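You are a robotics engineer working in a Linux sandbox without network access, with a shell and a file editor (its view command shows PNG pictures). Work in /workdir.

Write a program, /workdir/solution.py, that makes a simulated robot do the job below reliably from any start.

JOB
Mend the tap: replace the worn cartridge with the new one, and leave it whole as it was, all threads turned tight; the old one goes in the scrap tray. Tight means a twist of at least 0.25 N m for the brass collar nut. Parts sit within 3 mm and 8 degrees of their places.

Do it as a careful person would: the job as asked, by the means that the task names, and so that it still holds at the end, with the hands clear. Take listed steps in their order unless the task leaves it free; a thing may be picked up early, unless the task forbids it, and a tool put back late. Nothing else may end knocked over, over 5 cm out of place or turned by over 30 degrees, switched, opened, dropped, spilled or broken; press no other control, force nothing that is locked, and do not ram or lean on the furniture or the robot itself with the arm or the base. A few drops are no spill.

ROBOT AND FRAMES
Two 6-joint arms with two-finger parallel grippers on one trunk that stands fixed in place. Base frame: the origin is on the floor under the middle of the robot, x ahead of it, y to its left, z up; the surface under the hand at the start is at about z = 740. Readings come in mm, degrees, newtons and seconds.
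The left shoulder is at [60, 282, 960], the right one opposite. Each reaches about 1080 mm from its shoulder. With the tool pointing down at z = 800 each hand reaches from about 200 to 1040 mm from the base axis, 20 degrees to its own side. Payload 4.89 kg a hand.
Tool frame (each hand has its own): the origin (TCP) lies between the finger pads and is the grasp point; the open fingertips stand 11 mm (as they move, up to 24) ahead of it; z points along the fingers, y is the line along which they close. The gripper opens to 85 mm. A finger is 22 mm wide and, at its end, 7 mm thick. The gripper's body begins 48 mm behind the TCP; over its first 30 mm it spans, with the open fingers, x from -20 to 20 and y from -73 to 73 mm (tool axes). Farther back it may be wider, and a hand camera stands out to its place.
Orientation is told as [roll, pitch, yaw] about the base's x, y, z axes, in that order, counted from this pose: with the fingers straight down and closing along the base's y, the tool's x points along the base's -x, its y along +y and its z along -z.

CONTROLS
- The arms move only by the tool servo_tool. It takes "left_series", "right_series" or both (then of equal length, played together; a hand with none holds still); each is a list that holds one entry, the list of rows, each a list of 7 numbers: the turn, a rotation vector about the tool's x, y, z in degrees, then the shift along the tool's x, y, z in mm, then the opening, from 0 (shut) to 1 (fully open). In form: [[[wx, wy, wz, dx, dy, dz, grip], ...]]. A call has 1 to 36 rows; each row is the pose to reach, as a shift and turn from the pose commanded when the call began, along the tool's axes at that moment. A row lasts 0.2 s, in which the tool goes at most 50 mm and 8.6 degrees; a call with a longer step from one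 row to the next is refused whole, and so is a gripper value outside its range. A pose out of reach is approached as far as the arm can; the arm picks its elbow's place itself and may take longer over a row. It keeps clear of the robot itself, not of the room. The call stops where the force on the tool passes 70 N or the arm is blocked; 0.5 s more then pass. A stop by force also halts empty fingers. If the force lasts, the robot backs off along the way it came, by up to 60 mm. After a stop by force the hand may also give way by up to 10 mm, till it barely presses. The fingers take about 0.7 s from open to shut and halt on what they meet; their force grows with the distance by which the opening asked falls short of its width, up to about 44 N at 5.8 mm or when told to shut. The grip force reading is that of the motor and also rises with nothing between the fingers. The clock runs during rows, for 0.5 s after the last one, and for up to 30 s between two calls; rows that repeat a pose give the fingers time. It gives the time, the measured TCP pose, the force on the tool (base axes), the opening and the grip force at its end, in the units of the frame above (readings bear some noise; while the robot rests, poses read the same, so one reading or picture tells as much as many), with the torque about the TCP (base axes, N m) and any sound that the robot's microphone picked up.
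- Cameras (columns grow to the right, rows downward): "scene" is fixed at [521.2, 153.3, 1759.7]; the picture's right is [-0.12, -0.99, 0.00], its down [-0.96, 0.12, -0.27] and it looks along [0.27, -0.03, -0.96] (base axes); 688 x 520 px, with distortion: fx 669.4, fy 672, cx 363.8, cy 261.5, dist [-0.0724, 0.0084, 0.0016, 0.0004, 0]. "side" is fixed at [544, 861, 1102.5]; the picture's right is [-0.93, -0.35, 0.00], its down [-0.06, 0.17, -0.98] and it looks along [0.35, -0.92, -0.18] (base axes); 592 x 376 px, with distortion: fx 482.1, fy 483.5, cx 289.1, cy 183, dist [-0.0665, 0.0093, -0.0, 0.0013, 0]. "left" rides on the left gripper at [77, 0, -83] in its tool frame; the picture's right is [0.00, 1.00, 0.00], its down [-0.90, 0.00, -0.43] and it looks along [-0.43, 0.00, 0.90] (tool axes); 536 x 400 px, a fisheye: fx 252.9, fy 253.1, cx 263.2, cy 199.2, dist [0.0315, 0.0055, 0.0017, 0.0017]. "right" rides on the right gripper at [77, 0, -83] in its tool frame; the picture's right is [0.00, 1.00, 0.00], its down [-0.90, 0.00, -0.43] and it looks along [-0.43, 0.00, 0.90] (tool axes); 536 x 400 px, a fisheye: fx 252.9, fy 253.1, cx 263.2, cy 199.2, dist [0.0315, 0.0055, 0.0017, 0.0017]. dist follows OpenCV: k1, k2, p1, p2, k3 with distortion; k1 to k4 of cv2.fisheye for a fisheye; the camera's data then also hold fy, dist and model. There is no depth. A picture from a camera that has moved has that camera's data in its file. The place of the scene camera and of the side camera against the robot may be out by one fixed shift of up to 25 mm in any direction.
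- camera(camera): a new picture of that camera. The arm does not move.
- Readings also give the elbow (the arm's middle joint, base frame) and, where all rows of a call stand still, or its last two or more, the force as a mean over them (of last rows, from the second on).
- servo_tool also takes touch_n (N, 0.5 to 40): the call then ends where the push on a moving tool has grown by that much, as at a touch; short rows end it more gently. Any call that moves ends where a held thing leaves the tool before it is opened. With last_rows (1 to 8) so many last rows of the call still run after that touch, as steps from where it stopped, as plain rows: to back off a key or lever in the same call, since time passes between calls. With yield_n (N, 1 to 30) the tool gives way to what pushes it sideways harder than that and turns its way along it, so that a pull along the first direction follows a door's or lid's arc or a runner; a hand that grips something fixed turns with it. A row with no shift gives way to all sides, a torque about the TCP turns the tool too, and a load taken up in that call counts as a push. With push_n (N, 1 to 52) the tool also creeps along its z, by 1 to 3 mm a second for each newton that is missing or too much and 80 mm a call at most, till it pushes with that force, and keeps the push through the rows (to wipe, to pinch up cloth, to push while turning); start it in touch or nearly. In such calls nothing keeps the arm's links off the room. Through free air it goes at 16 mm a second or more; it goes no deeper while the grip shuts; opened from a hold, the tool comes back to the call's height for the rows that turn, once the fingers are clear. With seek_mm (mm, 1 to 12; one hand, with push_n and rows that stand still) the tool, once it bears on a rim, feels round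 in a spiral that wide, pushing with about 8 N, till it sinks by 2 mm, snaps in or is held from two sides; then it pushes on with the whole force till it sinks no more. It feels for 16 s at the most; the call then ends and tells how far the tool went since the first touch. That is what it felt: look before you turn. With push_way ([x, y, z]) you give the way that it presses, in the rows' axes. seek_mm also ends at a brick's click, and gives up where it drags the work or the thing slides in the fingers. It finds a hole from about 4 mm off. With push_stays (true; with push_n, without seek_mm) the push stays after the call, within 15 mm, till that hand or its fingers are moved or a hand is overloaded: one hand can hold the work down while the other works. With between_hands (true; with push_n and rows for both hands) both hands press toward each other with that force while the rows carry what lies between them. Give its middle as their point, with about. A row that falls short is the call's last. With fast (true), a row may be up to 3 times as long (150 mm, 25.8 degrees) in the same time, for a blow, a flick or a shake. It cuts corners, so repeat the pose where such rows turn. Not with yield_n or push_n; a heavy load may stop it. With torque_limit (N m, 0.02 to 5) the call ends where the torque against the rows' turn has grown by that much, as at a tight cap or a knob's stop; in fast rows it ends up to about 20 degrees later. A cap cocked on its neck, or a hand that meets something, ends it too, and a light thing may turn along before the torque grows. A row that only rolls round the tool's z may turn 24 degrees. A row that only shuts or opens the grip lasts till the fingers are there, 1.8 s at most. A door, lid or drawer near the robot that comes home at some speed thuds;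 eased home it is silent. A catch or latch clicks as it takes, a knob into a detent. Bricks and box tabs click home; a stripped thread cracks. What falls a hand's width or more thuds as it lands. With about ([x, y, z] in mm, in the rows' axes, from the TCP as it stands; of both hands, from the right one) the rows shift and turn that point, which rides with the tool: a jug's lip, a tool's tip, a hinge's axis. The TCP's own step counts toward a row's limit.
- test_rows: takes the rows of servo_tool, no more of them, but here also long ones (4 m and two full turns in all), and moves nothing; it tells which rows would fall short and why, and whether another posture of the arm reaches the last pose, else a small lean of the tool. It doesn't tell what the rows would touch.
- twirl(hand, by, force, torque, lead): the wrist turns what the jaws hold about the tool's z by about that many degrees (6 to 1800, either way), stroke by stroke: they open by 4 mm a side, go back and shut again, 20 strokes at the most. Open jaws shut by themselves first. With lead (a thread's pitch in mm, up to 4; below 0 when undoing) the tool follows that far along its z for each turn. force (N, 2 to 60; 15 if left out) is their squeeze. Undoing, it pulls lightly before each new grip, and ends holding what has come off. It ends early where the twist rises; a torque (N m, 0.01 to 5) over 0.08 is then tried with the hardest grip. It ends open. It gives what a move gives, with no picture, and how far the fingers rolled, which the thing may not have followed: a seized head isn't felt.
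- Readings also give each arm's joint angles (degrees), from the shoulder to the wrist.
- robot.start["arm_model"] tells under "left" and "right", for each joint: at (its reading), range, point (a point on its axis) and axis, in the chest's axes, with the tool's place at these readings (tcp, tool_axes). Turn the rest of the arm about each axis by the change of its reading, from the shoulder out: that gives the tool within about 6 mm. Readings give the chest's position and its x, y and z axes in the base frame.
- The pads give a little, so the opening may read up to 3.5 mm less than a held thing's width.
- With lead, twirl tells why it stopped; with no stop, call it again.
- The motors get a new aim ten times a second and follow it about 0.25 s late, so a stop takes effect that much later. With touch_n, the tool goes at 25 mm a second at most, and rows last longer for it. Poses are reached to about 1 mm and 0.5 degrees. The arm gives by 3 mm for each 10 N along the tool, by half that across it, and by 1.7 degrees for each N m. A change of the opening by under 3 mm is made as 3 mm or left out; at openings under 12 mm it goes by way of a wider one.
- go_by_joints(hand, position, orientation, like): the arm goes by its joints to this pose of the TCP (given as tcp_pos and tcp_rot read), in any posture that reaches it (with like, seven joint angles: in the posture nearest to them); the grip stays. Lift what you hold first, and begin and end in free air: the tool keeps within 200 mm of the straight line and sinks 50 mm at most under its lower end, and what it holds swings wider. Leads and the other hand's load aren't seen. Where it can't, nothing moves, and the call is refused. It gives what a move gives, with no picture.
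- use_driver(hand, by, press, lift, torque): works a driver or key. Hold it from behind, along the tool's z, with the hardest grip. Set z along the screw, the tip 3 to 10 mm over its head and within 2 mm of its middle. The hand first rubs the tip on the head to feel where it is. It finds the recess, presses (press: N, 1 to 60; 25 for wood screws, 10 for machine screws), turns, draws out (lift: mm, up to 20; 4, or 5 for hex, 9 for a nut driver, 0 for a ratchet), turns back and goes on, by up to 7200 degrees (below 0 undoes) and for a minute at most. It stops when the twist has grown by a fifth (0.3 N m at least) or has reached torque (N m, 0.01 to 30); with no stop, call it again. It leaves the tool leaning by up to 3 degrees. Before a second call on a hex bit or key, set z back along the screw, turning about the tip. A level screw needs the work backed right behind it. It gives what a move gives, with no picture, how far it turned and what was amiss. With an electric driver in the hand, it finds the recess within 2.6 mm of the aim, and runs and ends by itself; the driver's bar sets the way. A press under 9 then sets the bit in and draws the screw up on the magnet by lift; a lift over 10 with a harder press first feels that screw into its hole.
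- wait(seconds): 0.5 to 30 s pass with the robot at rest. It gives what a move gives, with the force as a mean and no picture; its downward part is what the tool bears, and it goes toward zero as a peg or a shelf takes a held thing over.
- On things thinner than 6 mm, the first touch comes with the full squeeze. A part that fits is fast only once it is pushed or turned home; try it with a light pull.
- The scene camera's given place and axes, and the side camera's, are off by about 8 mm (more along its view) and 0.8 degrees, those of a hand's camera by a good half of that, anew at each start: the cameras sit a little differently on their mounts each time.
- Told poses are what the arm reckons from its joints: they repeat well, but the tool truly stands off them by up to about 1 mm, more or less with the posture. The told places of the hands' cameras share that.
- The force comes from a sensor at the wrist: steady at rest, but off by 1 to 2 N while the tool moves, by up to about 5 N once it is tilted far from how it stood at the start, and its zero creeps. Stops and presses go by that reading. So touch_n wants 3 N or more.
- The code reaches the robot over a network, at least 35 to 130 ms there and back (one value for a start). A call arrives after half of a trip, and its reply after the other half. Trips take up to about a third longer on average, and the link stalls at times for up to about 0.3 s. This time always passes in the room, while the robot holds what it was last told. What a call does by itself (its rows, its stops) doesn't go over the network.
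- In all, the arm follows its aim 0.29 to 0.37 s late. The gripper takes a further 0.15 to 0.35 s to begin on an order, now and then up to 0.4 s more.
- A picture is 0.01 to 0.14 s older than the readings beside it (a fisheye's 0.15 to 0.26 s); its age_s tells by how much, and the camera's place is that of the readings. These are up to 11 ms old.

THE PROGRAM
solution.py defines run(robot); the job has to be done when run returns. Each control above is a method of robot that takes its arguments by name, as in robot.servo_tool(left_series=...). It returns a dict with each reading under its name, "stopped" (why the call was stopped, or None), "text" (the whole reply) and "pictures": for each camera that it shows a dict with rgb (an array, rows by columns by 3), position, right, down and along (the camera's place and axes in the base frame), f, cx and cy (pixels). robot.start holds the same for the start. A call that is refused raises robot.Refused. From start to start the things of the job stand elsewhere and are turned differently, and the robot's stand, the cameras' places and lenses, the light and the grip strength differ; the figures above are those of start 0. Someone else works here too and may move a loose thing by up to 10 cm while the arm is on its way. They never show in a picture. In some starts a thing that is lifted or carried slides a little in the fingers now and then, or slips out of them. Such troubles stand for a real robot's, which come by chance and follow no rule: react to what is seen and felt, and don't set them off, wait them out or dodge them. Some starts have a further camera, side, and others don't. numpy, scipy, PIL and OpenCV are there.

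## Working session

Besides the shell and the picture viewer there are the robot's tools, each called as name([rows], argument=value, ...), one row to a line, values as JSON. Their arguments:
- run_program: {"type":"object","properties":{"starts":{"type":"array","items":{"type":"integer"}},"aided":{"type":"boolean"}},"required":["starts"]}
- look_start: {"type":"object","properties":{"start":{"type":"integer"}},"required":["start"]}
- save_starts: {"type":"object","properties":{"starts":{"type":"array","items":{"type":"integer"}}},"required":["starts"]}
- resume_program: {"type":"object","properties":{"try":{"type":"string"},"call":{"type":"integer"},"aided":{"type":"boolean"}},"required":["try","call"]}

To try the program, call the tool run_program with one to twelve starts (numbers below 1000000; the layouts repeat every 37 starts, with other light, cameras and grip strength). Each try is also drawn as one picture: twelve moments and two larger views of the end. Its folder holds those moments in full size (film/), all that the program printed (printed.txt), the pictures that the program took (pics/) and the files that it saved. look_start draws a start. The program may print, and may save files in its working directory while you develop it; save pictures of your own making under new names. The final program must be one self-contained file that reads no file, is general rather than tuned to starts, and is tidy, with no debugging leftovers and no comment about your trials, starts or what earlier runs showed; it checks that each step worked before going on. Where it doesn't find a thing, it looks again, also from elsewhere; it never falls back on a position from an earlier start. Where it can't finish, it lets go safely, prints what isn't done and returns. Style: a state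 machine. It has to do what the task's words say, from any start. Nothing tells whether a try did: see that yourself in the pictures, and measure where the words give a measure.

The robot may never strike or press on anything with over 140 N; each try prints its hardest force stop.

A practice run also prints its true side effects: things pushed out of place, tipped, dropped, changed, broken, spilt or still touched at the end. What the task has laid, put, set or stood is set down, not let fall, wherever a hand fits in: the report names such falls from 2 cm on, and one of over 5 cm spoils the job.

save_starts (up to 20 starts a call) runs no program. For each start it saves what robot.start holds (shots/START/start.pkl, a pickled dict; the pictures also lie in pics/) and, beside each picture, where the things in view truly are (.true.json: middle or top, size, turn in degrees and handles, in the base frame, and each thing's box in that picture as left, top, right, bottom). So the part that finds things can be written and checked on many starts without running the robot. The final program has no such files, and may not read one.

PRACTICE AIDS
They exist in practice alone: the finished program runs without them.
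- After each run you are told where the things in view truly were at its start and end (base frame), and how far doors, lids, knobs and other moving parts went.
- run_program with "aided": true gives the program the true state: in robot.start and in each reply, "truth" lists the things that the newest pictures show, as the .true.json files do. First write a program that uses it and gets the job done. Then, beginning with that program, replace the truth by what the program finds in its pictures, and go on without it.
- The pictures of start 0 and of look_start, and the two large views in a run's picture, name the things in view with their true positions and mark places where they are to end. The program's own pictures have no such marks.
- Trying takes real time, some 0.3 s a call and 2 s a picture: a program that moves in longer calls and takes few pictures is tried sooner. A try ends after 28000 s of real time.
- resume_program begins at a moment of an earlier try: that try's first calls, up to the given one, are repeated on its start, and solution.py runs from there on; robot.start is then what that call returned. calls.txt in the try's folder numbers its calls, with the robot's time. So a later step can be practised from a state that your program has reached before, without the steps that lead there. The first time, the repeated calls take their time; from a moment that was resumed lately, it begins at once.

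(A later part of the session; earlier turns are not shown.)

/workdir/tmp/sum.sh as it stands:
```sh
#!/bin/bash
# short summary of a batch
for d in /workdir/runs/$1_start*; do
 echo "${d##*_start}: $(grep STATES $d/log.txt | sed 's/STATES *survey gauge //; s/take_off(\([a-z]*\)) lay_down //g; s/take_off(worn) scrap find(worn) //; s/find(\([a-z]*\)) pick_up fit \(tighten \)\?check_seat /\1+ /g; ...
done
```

run_program(starts=[112,113,114,115,116,117,118,119,120,121,122,123], aided=true)

```text
start 112: the program ran to its end; ended at 903 s after 399 calls; force stops 0; side effects: none; picture: runs/033_start112/film.png
truly, at the start (base frame, mm): new cartridge middle [736.0, -120.0, 775.0], turned -109.0 degrees; chrome dome cover middle [777.0, 51.0, 844.0], turned -98.0 degrees; chrome tap lever middle [746.0, 55.0, 875.0], turned -98.0 degrees; scrap tray inside top [607.0, -44.0, 744.0], turned -55.0 degrees; scrap tray middle [607.0, -44.0, 751.0], turned -55.0 degrees
truly, at the end (base frame, mm): new cartridge middle [776.0, 50.0, 841.0], turned -99.0 degrees; red stop ring middle [777.0, 51.0, 849.0], turned -98.0 degrees; chrome dome cover middle [777.0, 51.0, 844.0], turned -111.0 degrees; chrome tap lever middle [746.0, 55.0, 875.0], turned -97.0 degrees; worn cartridge middle [609.0, -42.0, 779.0], turned -130.0 degrees; scrap tray inside top [607.0, -44.0, 744.0], turned -55.0 degrees
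The dome cover slipped out of the fingers.
The lever slipped out of the fingers.
The lever slipped out of the fingers.
The tap is mended.
real 727

start 113: the program ran to its end; ended at 656 s after 277 calls; force stops 0; side effects: none; picture: runs/033_start113/film.png
truly, at the start (base frame, mm): new cartridge middle [588.0, -63.0, 775.0], turned 8.0 degrees; chrome dome cover middle [756.0, 66.0, 844.0], turned -101.0 degrees; chrome tap lever middle [725.0, 72.0, 875.0], turned -101.0 degrees; scrap tray inside top [718.0, -126.0, 744.0], turned 17.0 degrees; scrap tray middle [718.0, -126.0, 751.0], turned 17.0 degrees
truly, at the end (base frame, mm): new cartridge middle [755.0, 66.0, 841.0], turned -101.0 degrees; chrome dome cover middle [756.0, 66.0, 844.0], turned -101.0 degrees; chrome tap lever middle [725.0, 72.0, 875.0], turned -101.0 degrees; worn cartridge middle [719.0, -122.0, 779.0], turned -129.0 degrees; scrap tray inside top [718.0, -126.0, 744.0], turned 17.0 degrees
The tap is mended.
real 560

start 114: the program ran to its end; ended at 662 s after 280 calls; force stops 0; side effects: none; picture: runs/033_start114/film.png
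truly, at the start (base frame, mm): new cartridge middle [531.0, 27.0, 775.0], turned -154.0 degrees; chrome dome cover middle [731.0, 117.0, 844.0], turned -91.0 degrees; chrome tap lever middle [699.0, 117.0, 875.0], turned -91.0 degrees; scrap tray inside top [755.0, -215.0, 744.0], turned -98.0 degrees; scrap tray middle [755.0, -215.0, 751.0], turned -98.0 degrees
truly, at the end (base frame, mm): new cartridge middle [730.0, 116.0, 841.0], turned -92.0 degrees; chrome dome cover middle [731.0, 117.0, 844.0], turned -91.0 degrees; chrome tap lever middle [699.0, 116.0, 875.0], turned -89.0 degrees; worn cartridge middle [745.0, -199.0, 779.0], turned -133.0 degrees; scrap tray inside top [755.0, -215.0, 744.0], turned -98.0 degrees
The tap is mended.
real 561

start 115: the program ran to its end; ended at 792 s after 359 calls; force stops 0; side effects: none; picture: runs/033_start115/film.png
truly, at the start (base frame, mm): new cartridge middle [751.0, 117.0, 775.0], turned 65.0 degrees; chrome dome cover middle [792.0, 288.0, 844.0], turned -83.0 degrees; chrome tap lever middle [761.0, 284.0, 875.0], turned -83.0 degrees; scrap tray inside top [889.0, -52.0, 744.0], turned -106.0 degrees
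truly, at the end (base frame, mm): new cartridge middle [791.0, 288.0, 841.0], turned -82.0 degrees; chrome dome cover middle [792.0, 288.0, 844.0], turned -86.0 degrees; chrome tap lever middle [761.0, 285.0, 875.0], turned -83.0 degrees; worn cartridge middle [873.0, -42.0, 779.0], turned -119.0 degrees; scrap tray inside top [889.0, -52.0, 744.0], turned -106.0 degrees
The collar nut slipped out of the fingers.
The dome cover slipped out of the fingers.
The tap is mended.
real 647

start 116: the program ran to its end; ended at 663 s after 288 calls; force stops 0; side effects: none; picture: runs/033_start116/film.png
truly, at the start (base frame, mm): new cartridge middle [904.0, 245.0, 775.0], turned -138.0 degrees; chrome dome cover middle [800.0, 219.0, 844.0], turned -77.0 degrees; chrome tap lever middle [769.0, 212.0, 875.0], turned -77.0 degrees; scrap tray inside top [788.0, -40.0, 744.0], turned 132.0 degrees
truly, at the end (base frame, mm): new cartridge middle [799.0, 219.0, 841.0], turned -79.0 degrees; chrome dome cover middle [800.0, 219.0, 844.0], turned -78.0 degrees; chrome tap lever middle [769.0, 213.0, 875.0], turned -79.0 degrees; worn cartridge middle [790.0, -38.0, 779.0], turned -122.0 degrees; scrap tray inside top [788.0, -40.0, 744.0], turned 132.0 degrees
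The tap is mended.
real 556

start 117: the program ran to its end; ended at 694 s after 306 calls; force stops 0; side effects: none; picture: runs/033_start117/film.png
truly, at the start (base frame, mm): new cartridge middle [615.0, 87.0, 775.0], turned 50.0 degrees; chrome dome cover middle [745.0, 48.0, 844.0], turned -94.0 degrees; chrome tap lever middle [713.0, 50.0, 875.0], turned -94.0 degrees; scrap tray inside top [786.0, -130.0, 744.0], turned -89.0 degrees
truly, at the end (base frame, mm): new cartridge middle [744.0, 47.0, 841.0], turned -93.0 degrees; chrome dome cover middle [745.0, 48.0, 844.0], turned -95.0 degrees; chrome tap lever middle [713.0, 51.0, 875.0], turned -95.0 degrees; worn cartridge middle [786.0, -125.0, 779.0], turned -126.0 degrees; scrap tray inside top [786.0, -130.0, 744.0], turned -89.0 degrees
The tap is mended.
real 565

start 118: the program ran to its end; ended at 852 s after 375 calls; force stops 1, the hardest at 70 N; side effects: none; picture: runs/033_start118/film.png
truly, at the start (base frame, mm): new cartridge middle [865.0, -119.0, 775.0], turned -168.0 degrees; chrome dome cover middle [830.0, 110.0, 844.0], turned -97.0 degrees; chrome tap lever middle [799.0, 114.0, 875.0], turned -97.0 degrees; scrap tray inside top [713.0, -222.0, 744.0], turned -106.0 degrees; scrap tray middle [713.0, -222.0, 751.0], turned -106.0 degrees
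truly, at the end (base frame, mm): new cartridge middle [829.0, 110.0, 841.0], turned -98.0 degrees; chrome dome cover middle [830.0, 110.0, 844.0], turned -97.0 degrees; chrome tap lever middle [799.0, 114.0, 875.0], turned -97.0 degrees; worn cartridge middle [704.0, -209.0, 779.0], turned -134.0 degrees; scrap tray inside top [713.0, -222.0, 744.0], turned -106.0 degrees
The tap is mended.
real 677

start 119: the program ran to its end; ended at 660 s after 288 calls; force stops 0; side effects: none; picture: runs/033_start119/film.png
truly, at the start (base frame, mm): new cartridge middle [511.0, 259.0, 775.0], turned -56.0 degrees; chrome dome cover middle [683.0, 330.0, 844.0], turned -79.0 degrees; chrome tap lever middle [652.0, 324.0, 875.0], turned -79.0 degrees; scrap tray inside top [737.0, 3.0, 744.0], turned -55.0 degrees
truly, at the end (base frame, mm): new cartridge middle [682.0, 330.0, 841.0], turned -80.0 degrees; chrome dome cover middle [683.0, 330.0, 844.0], turned -79.0 degrees; chrome tap lever middle [651.0, 325.0, 875.0], turned -81.0 degrees; worn cartridge middle [738.0, 4.0, 779.0], turned -122.0 degrees; scrap tray inside top [737.0, 3.0, 744.0], turned -55.0 degrees
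The tap is mended.
real 547

start 120: the program ran to its end; ended at 671 s after 288 calls; force stops 0; side effects: none; picture: runs/033_start120/film.png
truly, at the start (base frame, mm): new cartridge middle [792.0, -103.0, 775.0], turned -144.0 degrees; chrome dome cover middle [786.0, 111.0, 844.0], turned -91.0 degrees; chrome tap lever middle [755.0, 111.0, 875.0], turned -91.0 degrees; scrap tray inside top [740.0, -254.0, 744.0], turned -103.0 degrees; scrap tray middle [740.0, -254.0, 751.0], turned -103.0 degrees
truly, at the end (base frame, mm): new cartridge middle [785.0, 110.0, 841.0], turned -92.0 degrees; chrome dome cover middle [786.0, 111.0, 844.0], turned -91.0 degrees; chrome tap lever middle [755.0, 112.0, 875.0], turned -91.0 degrees; worn cartridge middle [729.0, -240.0, 779.0], turned -134.0 degrees; scrap tray inside top [740.0, -254.0, 744.0], turned -103.0 degrees
The tap is mended.
real 567

start 121: the program ran to its end; ended at 661 s after 282 calls; force stops 0; side effects: none; picture: runs/033_start121/film.png
truly, at the start (base frame, mm): new cartridge middle [608.0, -71.0, 775.0], turned 94.0 degrees; chrome dome cover middle [736.0, 117.0, 844.0], turned -90.0 degrees; chrome tap lever middle [705.0, 117.0, 875.0], turned -90.0 degrees; scrap tray inside top [809.0, -215.0, 744.0], turned -118.0 degrees; scrap tray middle [809.0, -215.0, 751.0], turned -118.0 degrees
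truly, at the end (base frame, mm): new cartridge middle [735.0, 116.0, 841.0], turned -92.0 degrees; chrome dome cover middle [736.0, 117.0, 844.0], turned -90.0 degrees; chrome tap lever middle [705.0, 117.0, 875.0], turned -91.0 degrees; worn cartridge middle [798.0, -201.0, 779.0], turned -129.0 degrees; scrap tray inside top [809.0, -215.0, 744.0], turned -118.0 degrees
The tap is mended.
real 557

start 122: the program ran to its end; ended at 676 s after 290 calls; force stops 0; side effects: none; picture: runs/033_start122/film.png
truly, at the start (base frame, mm): new cartridge middle [933.0, 195.0, 775.0], turned -25.0 degrees; chrome dome cover middle [836.0, 224.0, 844.0], turned -84.0 degrees; chrome tap lever middle [805.0, 220.0, 875.0], turned -84.0 degrees; scrap tray inside top [852.0, -20.0, 744.0], turned -150.0 degrees
truly, at the end (base frame, mm): new cartridge middle [835.0, 223.0, 841.0], turned -84.0 degrees; chrome dome cover middle [836.0, 224.0, 844.0], turned -83.0 degrees; chrome tap lever middle [805.0, 220.0, 875.0], turned -84.0 degrees; worn cartridge middle [850.0, -19.0, 779.0], turned -111.0 degrees; scrap tray inside top [852.0, -20.0, 744.0], turned -150.0 degrees
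The tap is mended.
real 590

start 123: the program ran to its end; ended at 698 s after 304 calls; force stops 0; side effects: none; picture: runs/033_start123/film.png
truly, at the start (base frame, mm): new cartridge middle [714.0, 40.0, 775.0], turned 1.0 degrees; chrome dome cover middle [886.0, 82.0, 844.0], turned -92.0 degrees; chrome tap lever middle [855.0, 83.0, 875.0], turned -92.0 degrees; scrap tray inside top [794.0, -200.0, 744.0], turned 178.0 degrees
truly, at the end (base frame, mm): new cartridge middle [885.0, 82.0, 841.0], turned -90.0 degrees; chrome dome cover middle [886.0, 82.0, 844.0], turned -92.0 degrees; chrome tap lever middle [856.0, 83.0, 875.0], turned -92.0 degrees; worn cartridge middle [785.0, -188.0, 779.0], turned -130.0 degrees; scrap tray inside top [794.0, -200.0, 744.0], turned 178.0 degrees
The tap is mended.
real 590
```

```bash
cd /workdir && tmp/sum.sh 033; grep twirl runs/033_start112/log.txt | cut -c1-420
```

```text
112: recover find(dome) new+ collar+ stop+ dome+ find(lever) pick_up fit recover find(lever) pick_up lay_down find(lever) stand_up find(lever) pick_up fit recover find(lever) pick_up lever+  | Tq Tz -0.02  0
113: new+ collar+ stop+ dome+ lever+  | Tq Tz 0.02  0
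114: new+ collar+ stop+ dome+ lever+  | Tq Tz 0.01  0
115: recover find(collar) pick_up lay_down find(collar) stand_up find(collar) new+ collar+ stop+ find(dome) pick_up fit recover dome+ lever+  | Tq Tz 0.02  0
116: new+ collar+ stop+ dome+ lever+  | Tq Tz 0.0  0
117: new+ collar+ find(stop) pick_up stop+ dome+ lever+  | Tq Tz -0.01  0
118: find(new) find(new) pick_up lay_down new+ collar+ stop+ dome+ find(lever) pick_up find(lever) pick_up lay_down lever+  | Tq Tz 0.0  0
119: new+ collar+ stop+ dome+ lever+  | Tq Tz 0.02  0
120: new+ collar+ stop+ dome+ lever+  | Tq Tz 0.03  0
121: new+ collar+ stop+ dome+ lever+  | Tq Tz 0.0  0
122: new+ collar+ stop+ find(dome) pick_up dome+ lever+  | Tq Tz 0.0  0
123: new+ collar+ stop+ find(dome) pick_up dome+ lever+  | Tq Tz 0.02  0
208 t468 l twirl<tighten {'by': 1800} [777.   50.7 851.8] [   0.3   -0.4 -167.4] F [0 0 1] Tz -0.03 w 73.2 | part x-0.1 y-0.3 h23.8 yaw-60 tilt0 foot828  {'fingers rolled': 1060.0, 'strokes': 7}
209 t494 l twirl<tighten {'by': 1800} [777.3  50.7 852. ] [ -0.2   0.  -27.6] F [0 0 0] Tz -0.02 w 72.5 | part x-0.4 y0.1 h24.0 yaw136 tilt0 foot828 the twist at the wrist rose to the torque asked for {'fingers rolled': 35.0, 'strokes': 2}
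```

run_program(starts=[124,125,126,127,128,129,130,131,132,133,134,135], aided=true)

```text
start 124: the program ran to its end; ended at 644 s after 278 calls; force stops 0; side effects: none; picture: runs/034_start124/film.png
truly, at the start (base frame, mm): new cartridge middle [737.0, 114.0, 775.0], turned 66.0 degrees; chrome dome cover middle [723.0, 278.0, 844.0], turned -85.0 degrees; chrome tap lever middle [692.0, 276.0, 875.0], turned -85.0 degrees; scrap tray inside top [652.0, -77.0, 744.0], turned -57.0 degrees; scrap tray middle [652.0, -77.0, 751.0], turned -57.0 degrees
truly, at the end (base frame, mm): new cartridge middle [723.0, 278.0, 841.0], turned -84.0 degrees; chrome dome cover middle [723.0, 278.0, 844.0], turned -85.0 degrees; chrome tap lever middle [692.0, 276.0, 876.0], turned -86.0 degrees; worn cartridge middle [653.0, -75.0, 779.0], turned -130.0 degrees; scrap tray inside top [652.0, -77.0, 744.0], turned -57.0 degrees
The tap is mended.
real 585

start 125: the program ran to its end; ended at 738 s after 320 calls; force stops 0; side effects: none; picture: runs/034_start125/film.png
truly, at the start (base frame, mm): new cartridge middle [889.0, -335.0, 775.0], turned -114.0 degrees; chrome dome cover middle [877.0, -142.0, 844.0], turned -104.0 degrees; chrome tap lever middle [847.0, -134.0, 875.0], turned -104.0 degrees; scrap tray inside top [705.0, -223.0, 744.0], turned 110.0 degrees; scrap tray middle [705.0, -223.0, 751.0], turned 110.0 degrees
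truly, at the end (base frame, mm): new cartridge middle [876.0, -141.0, 841.0], turned -104.0 degrees; chrome dome cover middle [877.0, -142.0, 844.0], turned -104.0 degrees; chrome tap lever middle [847.0, -134.0, 875.0], turned -104.0 degrees; worn cartridge middle [705.0, -223.0, 779.0], turned -73.0 degrees; scrap tray inside top [705.0, -223.0, 744.0], turned 110.0 degrees
The tap is mended.
real 651

start 126: the program ran to its end; ended at 690 s after 292 calls; force stops 0; side effects: none; picture: runs/034_start126/film.png
truly, at the start (base frame, mm): new cartridge middle [773.0, 236.0, 775.0], turned 121.0 degrees; chrome dome cover middle [880.0, 144.0, 844.0], turned -92.0 degrees; chrome tap lever middle [849.0, 145.0, 875.0], turned -92.0 degrees; scrap tray inside top [821.0, -112.0, 744.0], turned -69.0 degrees
truly, at the end (base frame, mm): new cartridge middle [879.0, 144.0, 841.0], turned -94.0 degrees; chrome dome cover middle [880.0, 144.0, 844.0], turned -92.0 degrees; chrome tap lever middle [849.0, 145.0, 875.0], turned -91.0 degrees; worn cartridge middle [810.0, -99.0, 779.0], turned -125.0 degrees; scrap tray inside top [821.0, -112.0, 744.0], turned -69.0 degrees
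The tap is mended.
real 609

start 127: the program ran to its end; ended at 704 s after 309 calls; force stops 0; side effects: none; picture: runs/034_start127/film.png
truly, at the start (base frame, mm): new cartridge middle [803.0, 163.0, 775.0], turned -69.0 degrees; chrome dome cover middle [797.0, 304.0, 844.0], turned -75.0 degrees; chrome tap lever middle [766.0, 296.0, 875.0], turned -75.0 degrees; scrap tray inside top [816.0, -40.0, 744.0], turned -89.0 degrees
truly, at the end (base frame, mm): new cartridge middle [796.0, 304.0, 841.0], turned -76.0 degrees; chrome dome cover middle [797.0, 304.0, 844.0], turned -76.0 degrees; chrome tap lever middle [766.0, 297.0, 875.0], turned -76.0 degrees; worn cartridge middle [814.0, -38.0, 779.0], turned -116.0 degrees; scrap tray inside top [816.0, -40.0, 744.0], turned -89.0 degrees
The new cartridge slipped out of the fingers.
The tap is mended.
real 618

start 128: the program ran to its end; ended at 648 s after 277 calls; force stops 0; side effects: none; picture: runs/034_start128/film.png
truly, at the start (base frame, mm): new cartridge middle [690.0, 50.0, 775.0], turned -178.0 degrees; chrome dome cover middle [719.0, 192.0, 844.0], turned -80.0 degrees; chrome tap lever middle [688.0, 187.0, 875.0], turned -80.0 degrees; scrap tray inside top [791.0, -97.0, 744.0], turned -68.0 degrees; scrap tray middle [791.0, -97.0, 751.0], turned -68.0 degrees; tap leaflet middle [930.0, 248.0, 873.0], turned -85.0 degrees
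truly, at the end (base frame, mm): new cartridge middle [718.0, 192.0, 841.0], turned -80.0 degrees; chrome dome cover middle [719.0, 192.0, 844.0], turned -80.0 degrees; chrome tap lever middle [688.0, 187.0, 875.0], turned -80.0 degrees; worn cartridge middle [790.0, -95.0, 779.0], turned -125.0 degrees; scrap tray inside top [791.0, -97.0, 744.0], turned -68.0 degrees
The tap is mended.
real 581

start 129: the program ran to its end; ended at 973 s after 444 calls; force stops 0; side effects: none; picture: runs/034_start129/film.png
truly, at the start (base frame, mm): new cartridge middle [801.0, 133.0, 775.0], turned -148.0 degrees; chrome dome cover middle [862.0, 276.0, 844.0], turned -84.0 degrees; chrome tap lever middle [831.0, 273.0, 875.0], turned -84.0 degrees; scrap tray inside top [958.0, -52.0, 744.0], turned -63.0 degrees
truly, at the end (base frame, mm): new cartridge middle [861.0, 276.0, 841.0], turned -85.0 degrees; chrome dome cover middle [862.0, 276.0, 844.0], turned -84.0 degrees; chrome tap lever middle [831.0, 273.0, 875.0], turned -85.0 degrees; worn cartridge middle [937.0, -51.0, 779.0], turned -65.0 degrees; scrap tray inside top [958.0, -52.0, 744.0], turned -63.0 degrees
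The new cartridge slipped out of the fingers.
The tap is mended.
real 808

start 130: the program ran to its end; ended at 723 s after 314 calls; force stops 0; side effects: none; picture: runs/034_start130/film.png
truly, at the start (base frame, mm): new cartridge middle [644.0, 240.0, 775.0], turned 48.0 degrees; chrome dome cover middle [827.0, 455.0, 844.0], turned -76.0 degrees; chrome tap lever middle [797.0, 447.0, 875.0], turned -76.0 degrees; scrap tray inside top [879.0, 326.0, 744.0], turned 15.0 degrees
truly, at the end (base frame, mm): new cartridge middle [826.0, 454.0, 841.0], turned -75.0 degrees; chrome dome cover middle [827.0, 455.0, 844.0], turned -76.0 degrees; chrome tap lever middle [797.0, 448.0, 875.0], turned -77.0 degrees; worn cartridge middle [880.0, 329.0, 779.0], turned -96.0 degrees; scrap tray inside top [879.0, 326.0, 744.0], turned 15.0 degrees
The tap is mended.
real 633

start 131: the program ran to its end; ended at 651 s after 290 calls; force stops 0; side effects: none; picture: runs/034_start131/film.png
truly, at the start (base frame, mm): new cartridge middle [854.0, 224.0, 775.0], turned -48.0 degrees; chrome dome cover middle [858.0, 348.0, 844.0], turned -81.0 degrees; chrome tap lever middle [827.0, 343.0, 875.0], turned -81.0 degrees; scrap tray inside top [879.0, 54.0, 744.0], turned -74.0 degrees
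truly, at the end (base frame, mm): new cartridge middle [857.0, 347.0, 841.0], turned -82.0 degrees; chrome dome cover middle [858.0, 348.0, 844.0], turned -81.0 degrees; chrome tap lever middle [827.0, 343.0, 875.0], turned -82.0 degrees; worn cartridge middle [878.0, 57.0, 779.0], turned -115.0 degrees; scrap tray inside top [879.0, 54.0, 744.0], turned -74.0 degrees
The stop ring slipped out of the fingers.
The tap is mended.
real 576

start 132: the program ran to its end; ended at 1303 s after 568 calls; force stops 0; side effects: none; picture: runs/034_start132/film.png
truly, at the start (base frame, mm): new cartridge middle [816.0, -50.0, 775.0], turned -12.0 degrees; chrome dome cover middle [820.0, 68.0, 844.0], turned -98.0 degrees; chrome tap lever middle [788.0, 72.0, 875.0], turned -98.0 degrees; scrap tray inside top [700.0, -164.0, 744.0], turned 96.0 degrees; scrap tray middle [700.0, -164.0, 751.0], turned 96.0 degrees
truly, at the end (base frame, mm): new cartridge middle [819.0, 67.0, 841.0], turned -98.0 degrees; chrome dome cover middle [820.0, 68.0, 844.0], turned -98.0 degrees; chrome tap lever middle [788.0, 72.0, 875.0], turned -98.0 degrees; worn cartridge middle [702.0, -163.0, 779.0], turned -132.0 degrees; scrap tray inside top [700.0, -164.0, 744.0], turned 96.0 degrees
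The stop ring slipped out of the fingers.
The lever slipped out of the fingers.
The tap is mended.
real 1215

start 133: the program ran to its end; ended at 661 s after 280 calls; force stops 0; side effects: none; picture: runs/034_start133/film.png
truly, at the start (base frame, mm): new cartridge middle [617.0, -168.0, 775.0], turned -5.0 degrees; chrome dome cover middle [799.0, 30.0, 844.0], turned -99.0 degrees; chrome tap lever middle [768.0, 36.0, 875.0], turned -99.0 degrees; scrap tray inside top [806.0, -208.0, 744.0], turned -108.0 degrees
truly, at the end (base frame, mm): new cartridge middle [798.0, 30.0, 841.0], turned -99.0 degrees; chrome dome cover middle [799.0, 30.0, 844.0], turned -99.0 degrees; chrome tap lever middle [768.0, 36.0, 875.0], turned -100.0 degrees; worn cartridge middle [793.0, -194.0, 779.0], turned -129.0 degrees; scrap tray inside top [806.0, -208.0, 744.0], turned -108.0 degrees
The tap is mended.
real 588

start 134: the program ran to its end; ended at 643 s after 277 calls; force stops 0; side effects: none; picture: runs/034_start134/film.png
truly, at the start (base frame, mm): new cartridge middle [828.0, 214.0, 775.0], turned -63.0 degrees; chrome dome cover middle [826.0, 337.0, 844.0], turned -80.0 degrees; chrome tap lever middle [795.0, 331.0, 875.0], turned -80.0 degrees; scrap tray inside top [967.0, 64.0, 744.0], turned -106.0 degrees
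truly, at the end (base frame, mm): new cartridge middle [825.0, 336.0, 841.0], turned -81.0 degrees; chrome dome cover middle [826.0, 337.0, 844.0], turned -80.0 degrees; chrome tap lever middle [795.0, 331.0, 875.0], turned -80.0 degrees; worn cartridge middle [953.0, 75.0, 779.0], turned -109.0 degrees; scrap tray inside top [967.0, 64.0, 744.0], turned -106.0 degrees
The tap is mended.
real 579

start 135: the program ran to its end; ended at 669 s after 284 calls; force stops 0; side effects: none; picture: runs/034_start135/film.png
truly, at the start (base frame, mm): new cartridge middle [865.0, 179.0, 775.0], turned -83.0 degrees; chrome dome cover middle [831.0, 330.0, 844.0], turned -75.0 degrees; chrome tap lever middle [801.0, 322.0, 875.0], turned -75.0 degrees; scrap tray inside top [894.0, -1.0, 744.0], turned -95.0 degrees
truly, at the end (base frame, mm): new cartridge middle [830.0, 329.0, 841.0], turned -77.0 degrees; chrome dome cover middle [831.0, 330.0, 844.0], turned -75.0 degrees; chrome tap lever middle [802.0, 322.0, 875.0], turned -76.0 degrees; worn cartridge middle [879.0, 10.0, 779.0], turned -117.0 degrees; scrap tray inside top [894.0, -1.0, 744.0], turned -95.0 degrees
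The tap is mended.
real 603
```

```bash
cd /workdir && tmp/sum.sh 034 | sed 's/| Tq Tz [-0-9.]*//'; grep -h "passed its limit" runs/03[34]_*/log.txt | cut -c1-150
```

```text
124: new+ collar+ stop+ dome+ lever+    0
125: find(new) pick_up lay_down new+ collar+ stop+ dome+ lever+    0
126: new+ collar+ stop+ dome+ lever+    0
127: find(new) pick_up fit recover new+ collar+ stop+ dome+ lever+    0
128: new+ collar+ stop+ dome+ lever+    0
129: find(worn) find(worn) pick_up find(worn) pick_up find(worn) pick_up scrap lay_down find(worn) pick_up scrap lay_down find(worn) pick_up scrap lay_down find(worn) pick_up scrap lay_down find(worn) pick_up scrap find(worn) find(new) pick_up recover new+ collar+ stop+ dome+ lever+    0
130: survey gauge new+ collar+ stop+ dome+ lever+    0
131: recover find(stop) new+ collar+ stop+ dome+ lever+    0
132: recover find(stop) new+ collar+ stop+ dome+ find(lever) pick_up fit recover find(lever) pick_up drag_clear find(lever) pick_up drag_clear find(lever) pick_up drag_clear find(lever) pick_up drag_clear find(lever) pick_up drag_clear find(lever) pick_up drag_clear find(lever) pick_up drag_clear find(lever) pick_up find(lever) pick_up find(lever) pick_up drag_clear find(lever) pick_up drag_clear find(lever) pick_up drag_clear find(lever) pick_up drag_clear find(lever) pick_up lay_down find(lever) stand_up lever+    0
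133: new+ collar+ stop+ dome+ lever+    0
134: new+ collar+ stop+ dome+ lever+    0
135: new+ collar+ stop+ dome+ lever+    0
 69 t128 l rise<feel_foot  [831.1 109.6 878.2] [ 0.   0.1 -7.3] F [0 0 1] Tz -0.01 w 28.4  stopped in row 1 (left hand): the force on the tool passed 
```

```bash
cd /workdir && a=$(grep -n "== FIND worn" runs/034_start129/log.txt | head -1 | cut -d: -f1); sed -n "$a,+112p" runs/034_start129/log.txt | grep -v "travel\|settle\|PIC\|look<\|LYING\|approach" | sed 's/np.float64//g; s/Sighting(xy=array//; s/stopped in row//; s/Tz [-0-9.]* //' | cut -c1-165 | tail -48; grep -m3 fit_trim runs/034_start130/log.txt | cut -c1-150; grep -m8 LEVER_LOOK runs/034_start130/log.txt | grep -o "score=...." | tr '\n' ' '
```

```text
      spot ['WORN_LOOK'] ([635.82,  33.52]), yaw=(0.0), score=0.7639262676239014)
      match ['TRAY_LOOK'] ([948.82, -47.48]), yaw=(120.0), score=0.9184173345565796)
      in_tray False
      spot ['WORN_LOOK'] ([629.82,  33.52]), yaw=(0.0), score=0.5850454568862915)
      spot ['WORN_LOOK'] ([633.82,  38.52]), yaw=(0.0), score=0.6372157335281372)
      spot ['WORN_LOOK'] ([636.82,  33.52]), yaw=(0.0), score=0.7520210146903992)
      fit_trim [] (array([ 3.  , -0.91, -0.42,  0.04,  0.11,  0.04]), array([633.15,  35.39]), (0.5959979701495968))
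== FIND worn cartridge
      spot ['WORN_LOOK'] ([633.15,  35.39]), yaw=(0.0), score=0.7502467632293701)
      match ['TRAY_LOOK'] ([945.82, -47.48]), yaw=(120.0), score=0.9174085259437561)
      in_tray False
      trace_upright ['CARTRIDGE_EDGES'] ([632.46,  35.09]), yaw=(-54.548053310388575), score=0.6772486772486772)
      plan_grip [632.46  35.09 802.5    0.     0.     5.2 ]
      match ['WORN_LOOK'] ([621.46,  35.09]), yaw=(5.201424284218575), score=0.5266672372817993)
== FIND worn cartridge
      spot ['WORN_LOOK'] ([633.46,  36.09]), yaw=(0.0), score=0.758483350276947)
      match ['TRAY_LOOK'] ([945.82, -47.48]), yaw=(120.0), score=0.9087488651275635)
      in_tray False
      trace_upright ['CARTRIDGE_EDGES'] ([632.83,  35.54]), yaw=(-54.40841859368699), score=0.708994708994709)
      plan_grip [632.83  35.54 802.5    0.     0.   -24.8 ]
      match ['WORN_LOOK'] ([621.83,  43.54]), yaw=(5.201424284218575), score=0.5449482798576355)
== FIND worn cartridge
      spot ['WORN_LOOK'] ([633.83,  35.54]), yaw=(0.0), score=0.756074845790863)
      match ['TRAY_LOOK'] ([945.82, -47.48]), yaw=(120.0), score=0.9088490605354309)
      in_tray False
      trace_upright ['CARTRIDGE_EDGES'] ([632.93,  34.79]), yaw=(-55.65963225027419), score=0.6878306878306878)
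      plan_grip [632.93  34.79 802.5    0.     0.    35.2 ]
172 t341 r pick_up {'touch_n': 5} [633.2  34.7 802.5] [ 0.   0.  35.2] F [-1 -1  0] w 47.2 | part x0.3 y1.6 h62.5 yaw-29 tilt0 foot740  
173 t342 r open_to<grip  [633.2  34.7 802.5] [-0.1  0.  35.2] F [-1 -1  0] w 24.8 | part x-0.3 y0.8 h62.5 yaw-29 tilt0 foot740  
      way_out [0. 0.]
174 t344 r rise<pick_up  [633.4  34.7 817.4] [ 0.   0.  35.2] F [ 0  0 -1] w 24.8 | part x-0.5 y0.9 h62.4 yaw-29 tilt0 foot755  
== SCRAP worn cartridge
      match ['TRAY_LOOK'] ([948.82, -44.48]), yaw=(112.5), score=0.7788501381874084)
== LAY_DOWN worn cartridge
      bare_spot (array([631.82,  36.52]), (5.201424284218578))
179 t352 r carry<lay_down  [631.7  36.3 887.6] [ 0.   0.2 35.2] F [0 0 0] w 24.8 | part x0.3 y0.8 h62.6 yaw-29 tilt0 foot825  
180 t355 r set_down<lay_down {'touch_n': 6} [631.9  36.6 823.7] [ 0.  -0.2 35.2] F [0 0 0] w 24.8 | part x-0.0 y0.7 h62.7 yaw-29 tilt0 foot761  
181 t358 r feel_down<set_down {'touch_n': 4.0} [632.1  36.7 802.4] [-0.1 -0.2 35.2] F [0 1 1] w 24.8 | part x-0.2 y0.7 h62.4 yaw-29 tilt0 foot740  14 (right hand): T
182 t360 r open_to<set_down  [632.1  36.6 802.4] [ 0.  -0.2 35.2] F [0 0 0] w 45.1 | part x-0.2 y0.8 h62.4 yaw-29 tilt0 foot740  
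183 t360 r set_down<lay_down  [631.4  36.1 837.4] [-0.1 -0.2 35.2] F [0 0 1] w 45.1 | part x0.7 y0.8 h97.4 yaw-29 tilt0 foot740  
== FIND worn cartridge
      spot ['WORN_LOOK'] ([631.82,  38.52]), yaw=(0.0), score=0.5911043286323547)
      match ['TRAY_LOOK'] ([951.82, -47.48]), yaw=(112.5), score=0.5305637121200562)
      in_tray False
      trace_upright ['CARTRIDGE_EDGES'] ([631.55,  37.77]), yaw=(-40.26330440163953), score=0.7195767195767195)
      plan_grip [631.55  37.77 802.5    0.     0.     5.2 ]
193 t386 l pick_up {'touch_n': 5} [631.4  38.  802.5] [ 0.1 -0.2  5.3] F [0 0 1] w 45.1 | part x0.0 y-0.8 h62.5 yaw1 tilt0 foot740  
194 t387 l open_to<grip  [631.4  38.  802.6] [ 0.1 -0.2  5.3] F [0 0 1] w 24.8 | part x0.1 y0.1 h62.6 yaw1 tilt0 foot740  
      fit_trim [] (array([-0.91,  1.74, 12.58,  0.05,  0.02, -0.25]), array([831.38, 455.93]), np.float64(0.6157058863352916))
score=0.25 score=0.20 score=0.22 score=0.23 score=0.04 score=0.03 score=0.03 score=0.95 
```

```bash
cd /workdir && f=runs/034_start132/log.txt; a=$(grep -n "== RECOVER lever" $f | head -1 | cut -d: -f1); sed -n "$((a-2)),+52p" $f | grep -v "travel\|settle\|look<\|approach\|rise<" | sed 's/np.float64//g; s/Sighting(xy=array//; s/stopped in row//; s/Tz [-0-9.]* //; s/\(\.[0-9][0-9]\)[0-9]*/\1/g' | cut -c1-175; ls runs/034_start132/*above_lever.pkl | sed 's/.*\///; s/_look.*//' | tr '\n' ' '; cat tmp/sp.py | head -20
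```

```text
== FIT lever
276 t618 l carry<fit  [634.2  67.6 880.2] [ 0.1 -0.2 -8.3] F [0 1 0] w 33.3 | part x111.8 y-6.5 h145.2 yaw-3 tilt135 foot735  6 (left hand): the held thing left the tool 
== RECOVER lever
277 t619 l open_to<grip  [634.3  67.6 880.1] [ 0.1 -0.2 -8.3] F [0 1 0] w 0.0 | part x127.8 y-6.8 h146.1 yaw-4 tilt172 foot734  
278 t621 l open_to<recover  [634.3  67.6 880.1] [ 0.1 -0.2 -8.3] F [0 1 0] w 63.9 | part x127.8 y-6.8 h146.1 yaw-4 tilt172 foot734  
282 t626 l open_to<feel_foot  [819.6  67.7 925.7] [ 0.1 -0.2 -8.3] F [0 1 0] w 20.1 | part x-55.5 y-33.6 h191.7 yaw-4 tilt172 foot734  
283 t629 l feel_down<feel_foot {'touch_n': 5.0} [819.3  67.4 899.9] [ 0.1 -0.2 -8.3] F [0 1 0] w 20.1 | part x-55.3 y-33.3 h165.9 yaw-4 tilt172 foot734  
286 t632 l feel_down<feel_foot {'touch_n': 5.0} [819.1  67.3 900.1] [ 0.1 -0.2 -8.3] F [0 1 0] w 20.1 | part x-55.1 y-33.1 h166.1 yaw-4 tilt172 foot734  
      feel_foot 853.5
== FIND lever
   PIC 291_look_from_above_lever (array([759.81,  42.45]), 734.0, -12.0, 172)
      spot ['LEVER_LOOK'] ([740.3,  35.6]), yaw=(-7.5), score=0.40)
      spot ['LEVER_FLIPPED_LOOK'] ([735.24,  49.74]), yaw=(-7.5), score=0.41)
      spot [] ([770.5,  87.4]), yaw=(-4.5), score=0.47)
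      spot [] ([763.9,  69.4]), yaw=(-12.0), score=0.40)
   PIC 295_find_lever (array([759.81,  42.45]), 734.0, -12.0, 172)
   PIC 298_look_from_above_lever (array([759.81,  42.45]), 734.0, -12.0, 172)
      spot ['LEVER_LOOK'] ([749.47,  35.32]), yaw=(-22.5), score=0.43)
      spot ['LEVER_FLIPPED_LOOK'] ([733.76,  49.54]), yaw=(-9.0), score=0.72)
      spot [] ([735.27,  52.72]), yaw=(-19.5), score=0.31)
      spot [] ([734.27,  51.52]), yaw=(0.0), score=0.35)
   PIC 301_look_from_above_lever (array([759.81,  42.45]), 734.0, -12.0, 172)
      spot ['LEVER_LOOK'] ([647.76, -91.46]), yaw=(-111.0), score=0.48)
      spot ['LEVER_FLIPPED_LOOK'] ([732.76,  45.77]), yaw=(-15.0), score=0.77)
      spot [] ([750.76,  91.74]), yaw=(-9.0), score=0.66)
      spot [] ([744.56,  66.54]), yaw=(-22.5), score=0.53)
== PICK_UP lever
      plan_grip [732.76  45.77 764.5    0.     0.   -15.  ]
      way_out [-35.36 -35.36]
== DRAG_CLEAR lever
306 t682 l drag_clear {'touch_n': 4} [696.4  55.2 790.6] [-0.2 -0.2 59.9] F [0 1 1] w 0.0 | part x20.8 y-61.3 h56.6 yaw-72 tilt172 foot734  10 (left hand): TOUCH 
      way_out [-35.36 -35.36]
307 t685 l press<drag_clear {'push_n': 6.0} [661.4  20.2 783.9] [ 0.1  0.  59.9] F [0 1 1] w 0.0 | part x61.2 y-72.3 h49.9 yaw-73 tilt172 foot734  
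266 291 298 301 313 316 328 331 343 346 358 361 373 376 388 391 398 401 413 416 429 442 454 457 469 472 484 487 499 517 530 533 exec(open('tmp/dv.py').read())
fs=[f for p in sys.argv[2:] for f in sorted(glob.glob('runs/'+p))[:1]]
tile([cv2.resize(load(f)['pic']['rgb'][...,::-1],(536,400)) for f in fs],int(sys.argv[1]),labels=[f[5:] for f in fs])
```

```bash
cd /workdir && python3 tmp/sp.py 3 '034_start132/301*' '034_start132/429*' '034_start132/499*'; f=runs/034_start132/log.txt; grep "drag_clear {\|pick_up {" $f | grep -v approach | tail -29 | sed 's/stopped in row//; s/Tz [-0-9.]* //; s/(left hand)//; s/ t[0-9]* l//; s/{[^}]*}//' | cut -c1-135; grep PIC $f | tail -36 | grep -o "(array.*" | uniq
```

```text
224 pick_up  [842.9 231.8 764.6] [-0.2  0.  -0.1] F [0 1 0] w 55.5 | part x0.1 y0.2 h24.6 yaw-8 tilt0 foot740  
248 pick_up  [760.4 242.8 763.7] [ 0.1  0.  -8.4] F [0 1 1] w 75.9 | part x-0.3 y-0.8 h23.7 yaw0 tilt0 foot740  
273 pick_up  [634.7  67.2 764.8] [ 0.2  0.  -8.3] F [0 1 1] w 66.0 | part x0.4 y-0.1 h24.8 yaw-1 tilt0 foot740  
306 drag_clear  [696.4  55.2 790.6] [-0.2 -0.2 59.9] F [0 1 1] w 0.0 | part x20.8 y-61.3 h56.6 yaw-72 tilt172 foot734  10 : TOUCH 
307 press<drag_clear  [661.4  20.2 783.9] [ 0.1  0.  59.9] F [0 1 1] w 0.0 | part x61.2 y-72.3 h49.9 yaw-73 tilt172 foot734  
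321 drag_clear  [691.   50.4 790.6] [   0.2   -0.2 -119.8] F [0 1 1] w 0.0 | part x-20.0 y62.0 h56.6 yaw107 tilt172 foot734  10 : TOUCH
322 press<drag_clear  [672.2  15.6 788.1] [   0.3   -0.1 -119.8] F [1 1 4] w 0.0 | part x-51.8 y60.2 h56.1 yaw112 tilt168 foot732  
336 drag_clear  [686.2  40.9 791. ] [ 0.1 -0.2 29.8] F [0 1 1] w 0.0 | part x51.4 y-39.0 h57.0 yaw-38 tilt172 foot734  10 : TOUCH 
337 press<drag_clear  [657.6  12.9 785.4] [ 0.2 -0.2 29.8] F [0 2 0] w 0.0 | part x87.2 y-29.6 h51.4 yaw-40 tilt172 foot734  
351 drag_clear  [684.6  41.7 790.5] [-0.1 -0.2 60.3] F [0 1 1] w 0.0 | part x21.7 y-60.6 h56.5 yaw-70 tilt172 foot734  10 : TOUCH 
352 press<drag_clear  [676.5  11.7 789.5] [-0.1 -0.2 60.3] F [0 0 5] w 0.0 | part x50.7 y-52.6 h56.5 yaw-66 tilt172 foot733  
366 drag_clear  [684.   36.3 790. ] [ 0.2  0.3 89.9] F [0 1 1] w 0.0 | part x-5.5 y-63.3 h56.0 yaw-96 tilt172 foot734  10 : TOUCH 
367 press<drag_clear  [676.2   7.1 788.4] [ 0.   0.1 89.8] F [1 2 5] w 0.0 | part x22.5 y-71.2 h56.4 yaw-93 tilt169 foot732  
381 drag_clear  [682.3  33.4 791.1] [   0.1    0.3 -150. ] F [-1  1  2] w 0.0 | part x-54.6 y35.7 h57.1 yaw146 tilt172 foot734  10 : TO
382 press<drag_clear  [667.    7.2 787.7] [   0.    -0.1 -150.1] F [0 0 3] w 0.0 | part x-79.4 y21.3 h55.7 yaw147 tilt170 foot732  
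406 drag_clear  [681.9  33.  790.6] [   0.1    0.  -119.9] F [0 2 1] w 0.0 | part x-28.5 y58.0 h56.6 yaw116 tilt172 foot734  10 : TOUCH
407 press<drag_clear  [667.    6.7 789. ] [   0.3    0.1 -119.9] F [2 1 4] w 0.0 | part x-53.0 y55.5 h56.0 yaw120 tilt171 foot733  
423 pick_up  [677.4  25.4 787.5] [  -0.2   49.9 -177.4] F [0 1 0] w 38.7 | part x-62.0 y3.8 h53.5 yaw176 tilt172 foot734  3 : TOUCH 
436 pick_up  [675.9  24.4 788.5] [  -0.3   49.9 -177.1] F [0 1 2] w 39.3 | part x-65.4 y5.4 h55.5 yaw174 tilt171 foot733  3 : TOUCH 
447 drag_clear  [675.3  24.  791. ] [-0.2  0.1 -0.1] F [0 1 2] w 0.0 | part x65.2 y-1.5 h57.0 yaw-3 tilt172 foot734  10 : TOUCH 
448 press<drag_clear  [658.9  14.2 789.1] [-0.2 -0.1 -0.2] F [2 1 4] w 0.0 | part x80.5 y8.4 h56.1 yaw-3 tilt172 foot733  
462 drag_clear  [675.  24. 791.] [ 0.1 -0.2 30.1] F [0 1 2] w 0.0 | part x54.6 y-34.2 h57.0 yaw-34 tilt172 foot734  10 : TOUCH 
463 press<drag_clear  [665.1   7.5 789.7] [ 0.1 -0.3 30.1] F [0 1 3] w 0.0 | part x70.4 y-24.8 h56.7 yaw-33 tilt172 foot733  
477 drag_clear  [673.9  25.  790.6] [ 0.  -0.2 60.2] F [0 1 2] w 0.0 | part x29.8 y-57.3 h56.6 yaw-63 tilt172 foot734  10 : TOUCH 
478 press<drag_clear  [669.5   5.8 789.9] [ 0.  -0.3 60.2] F [0 3 6] w 0.0 | part x46.9 y-52.6 h57.9 yaw-63 tilt168 foot732  
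492 drag_clear  [674.4  26.9 790.1] [ 0.   0.2 90.1] F [0 1 1] w 0.0 | part x-4.2 y-65.0 h56.1 yaw-94 tilt172 foot734  10 : TOUCH 
493 press<drag_clear  [669.9   6.8 789.3] [-0.2  0.2 90.1] F [1 2 5] w 0.0 | part x12.0 y-68.6 h56.3 yaw-92 tilt172 foot733  
506 pick_up  [702.3  21.9 767.1] [ -0.1 -35.2   1.5] F [0 1 0] w 38.7 | part x36.1 y-3.9 h33.1 yaw-4 tilt172 foot734  
540 pick_up  [557.1 107.  764.9] [  0.1   0.3 -96.7] F [0 2 1] w 66.0 | part x-0.7 y0.5 h24.9 yaw1 tilt0 foot740  
(array([747.42,  29.8 ]), 734.0, -4.0, 172)
(array([746.42,  28.8 ]), 734.0, -4.0, 172)
(array([741.5,  26. ]), 734.0, 0.0, 172)
(array([742.5 ,  25.45]), 733.0, -1.0, 172)
(array([739.5 ,  24.45]), 734.0, -1.0, 172)
(array([740.5 ,  24.45]), 733.0, -1.0, 172)
(array([740.46,  22.35]), 734.0, -3.0, 172)
(array([739.42,  21.8 ]), 734.0, -4.0, 172)
(array([738.46,  22.35]), 734.0, -3.0, 172)
(array([739.42,  22.8 ]), 734.0, -4.0, 172)
(array([738.48,  18.9 ]), 734.0, -2.0, 172)
(array([557.25, 101.62]), 734.0, -95.0, 177)
(array([557.71, 107.67]), 740.0, -96.0, 0)
```

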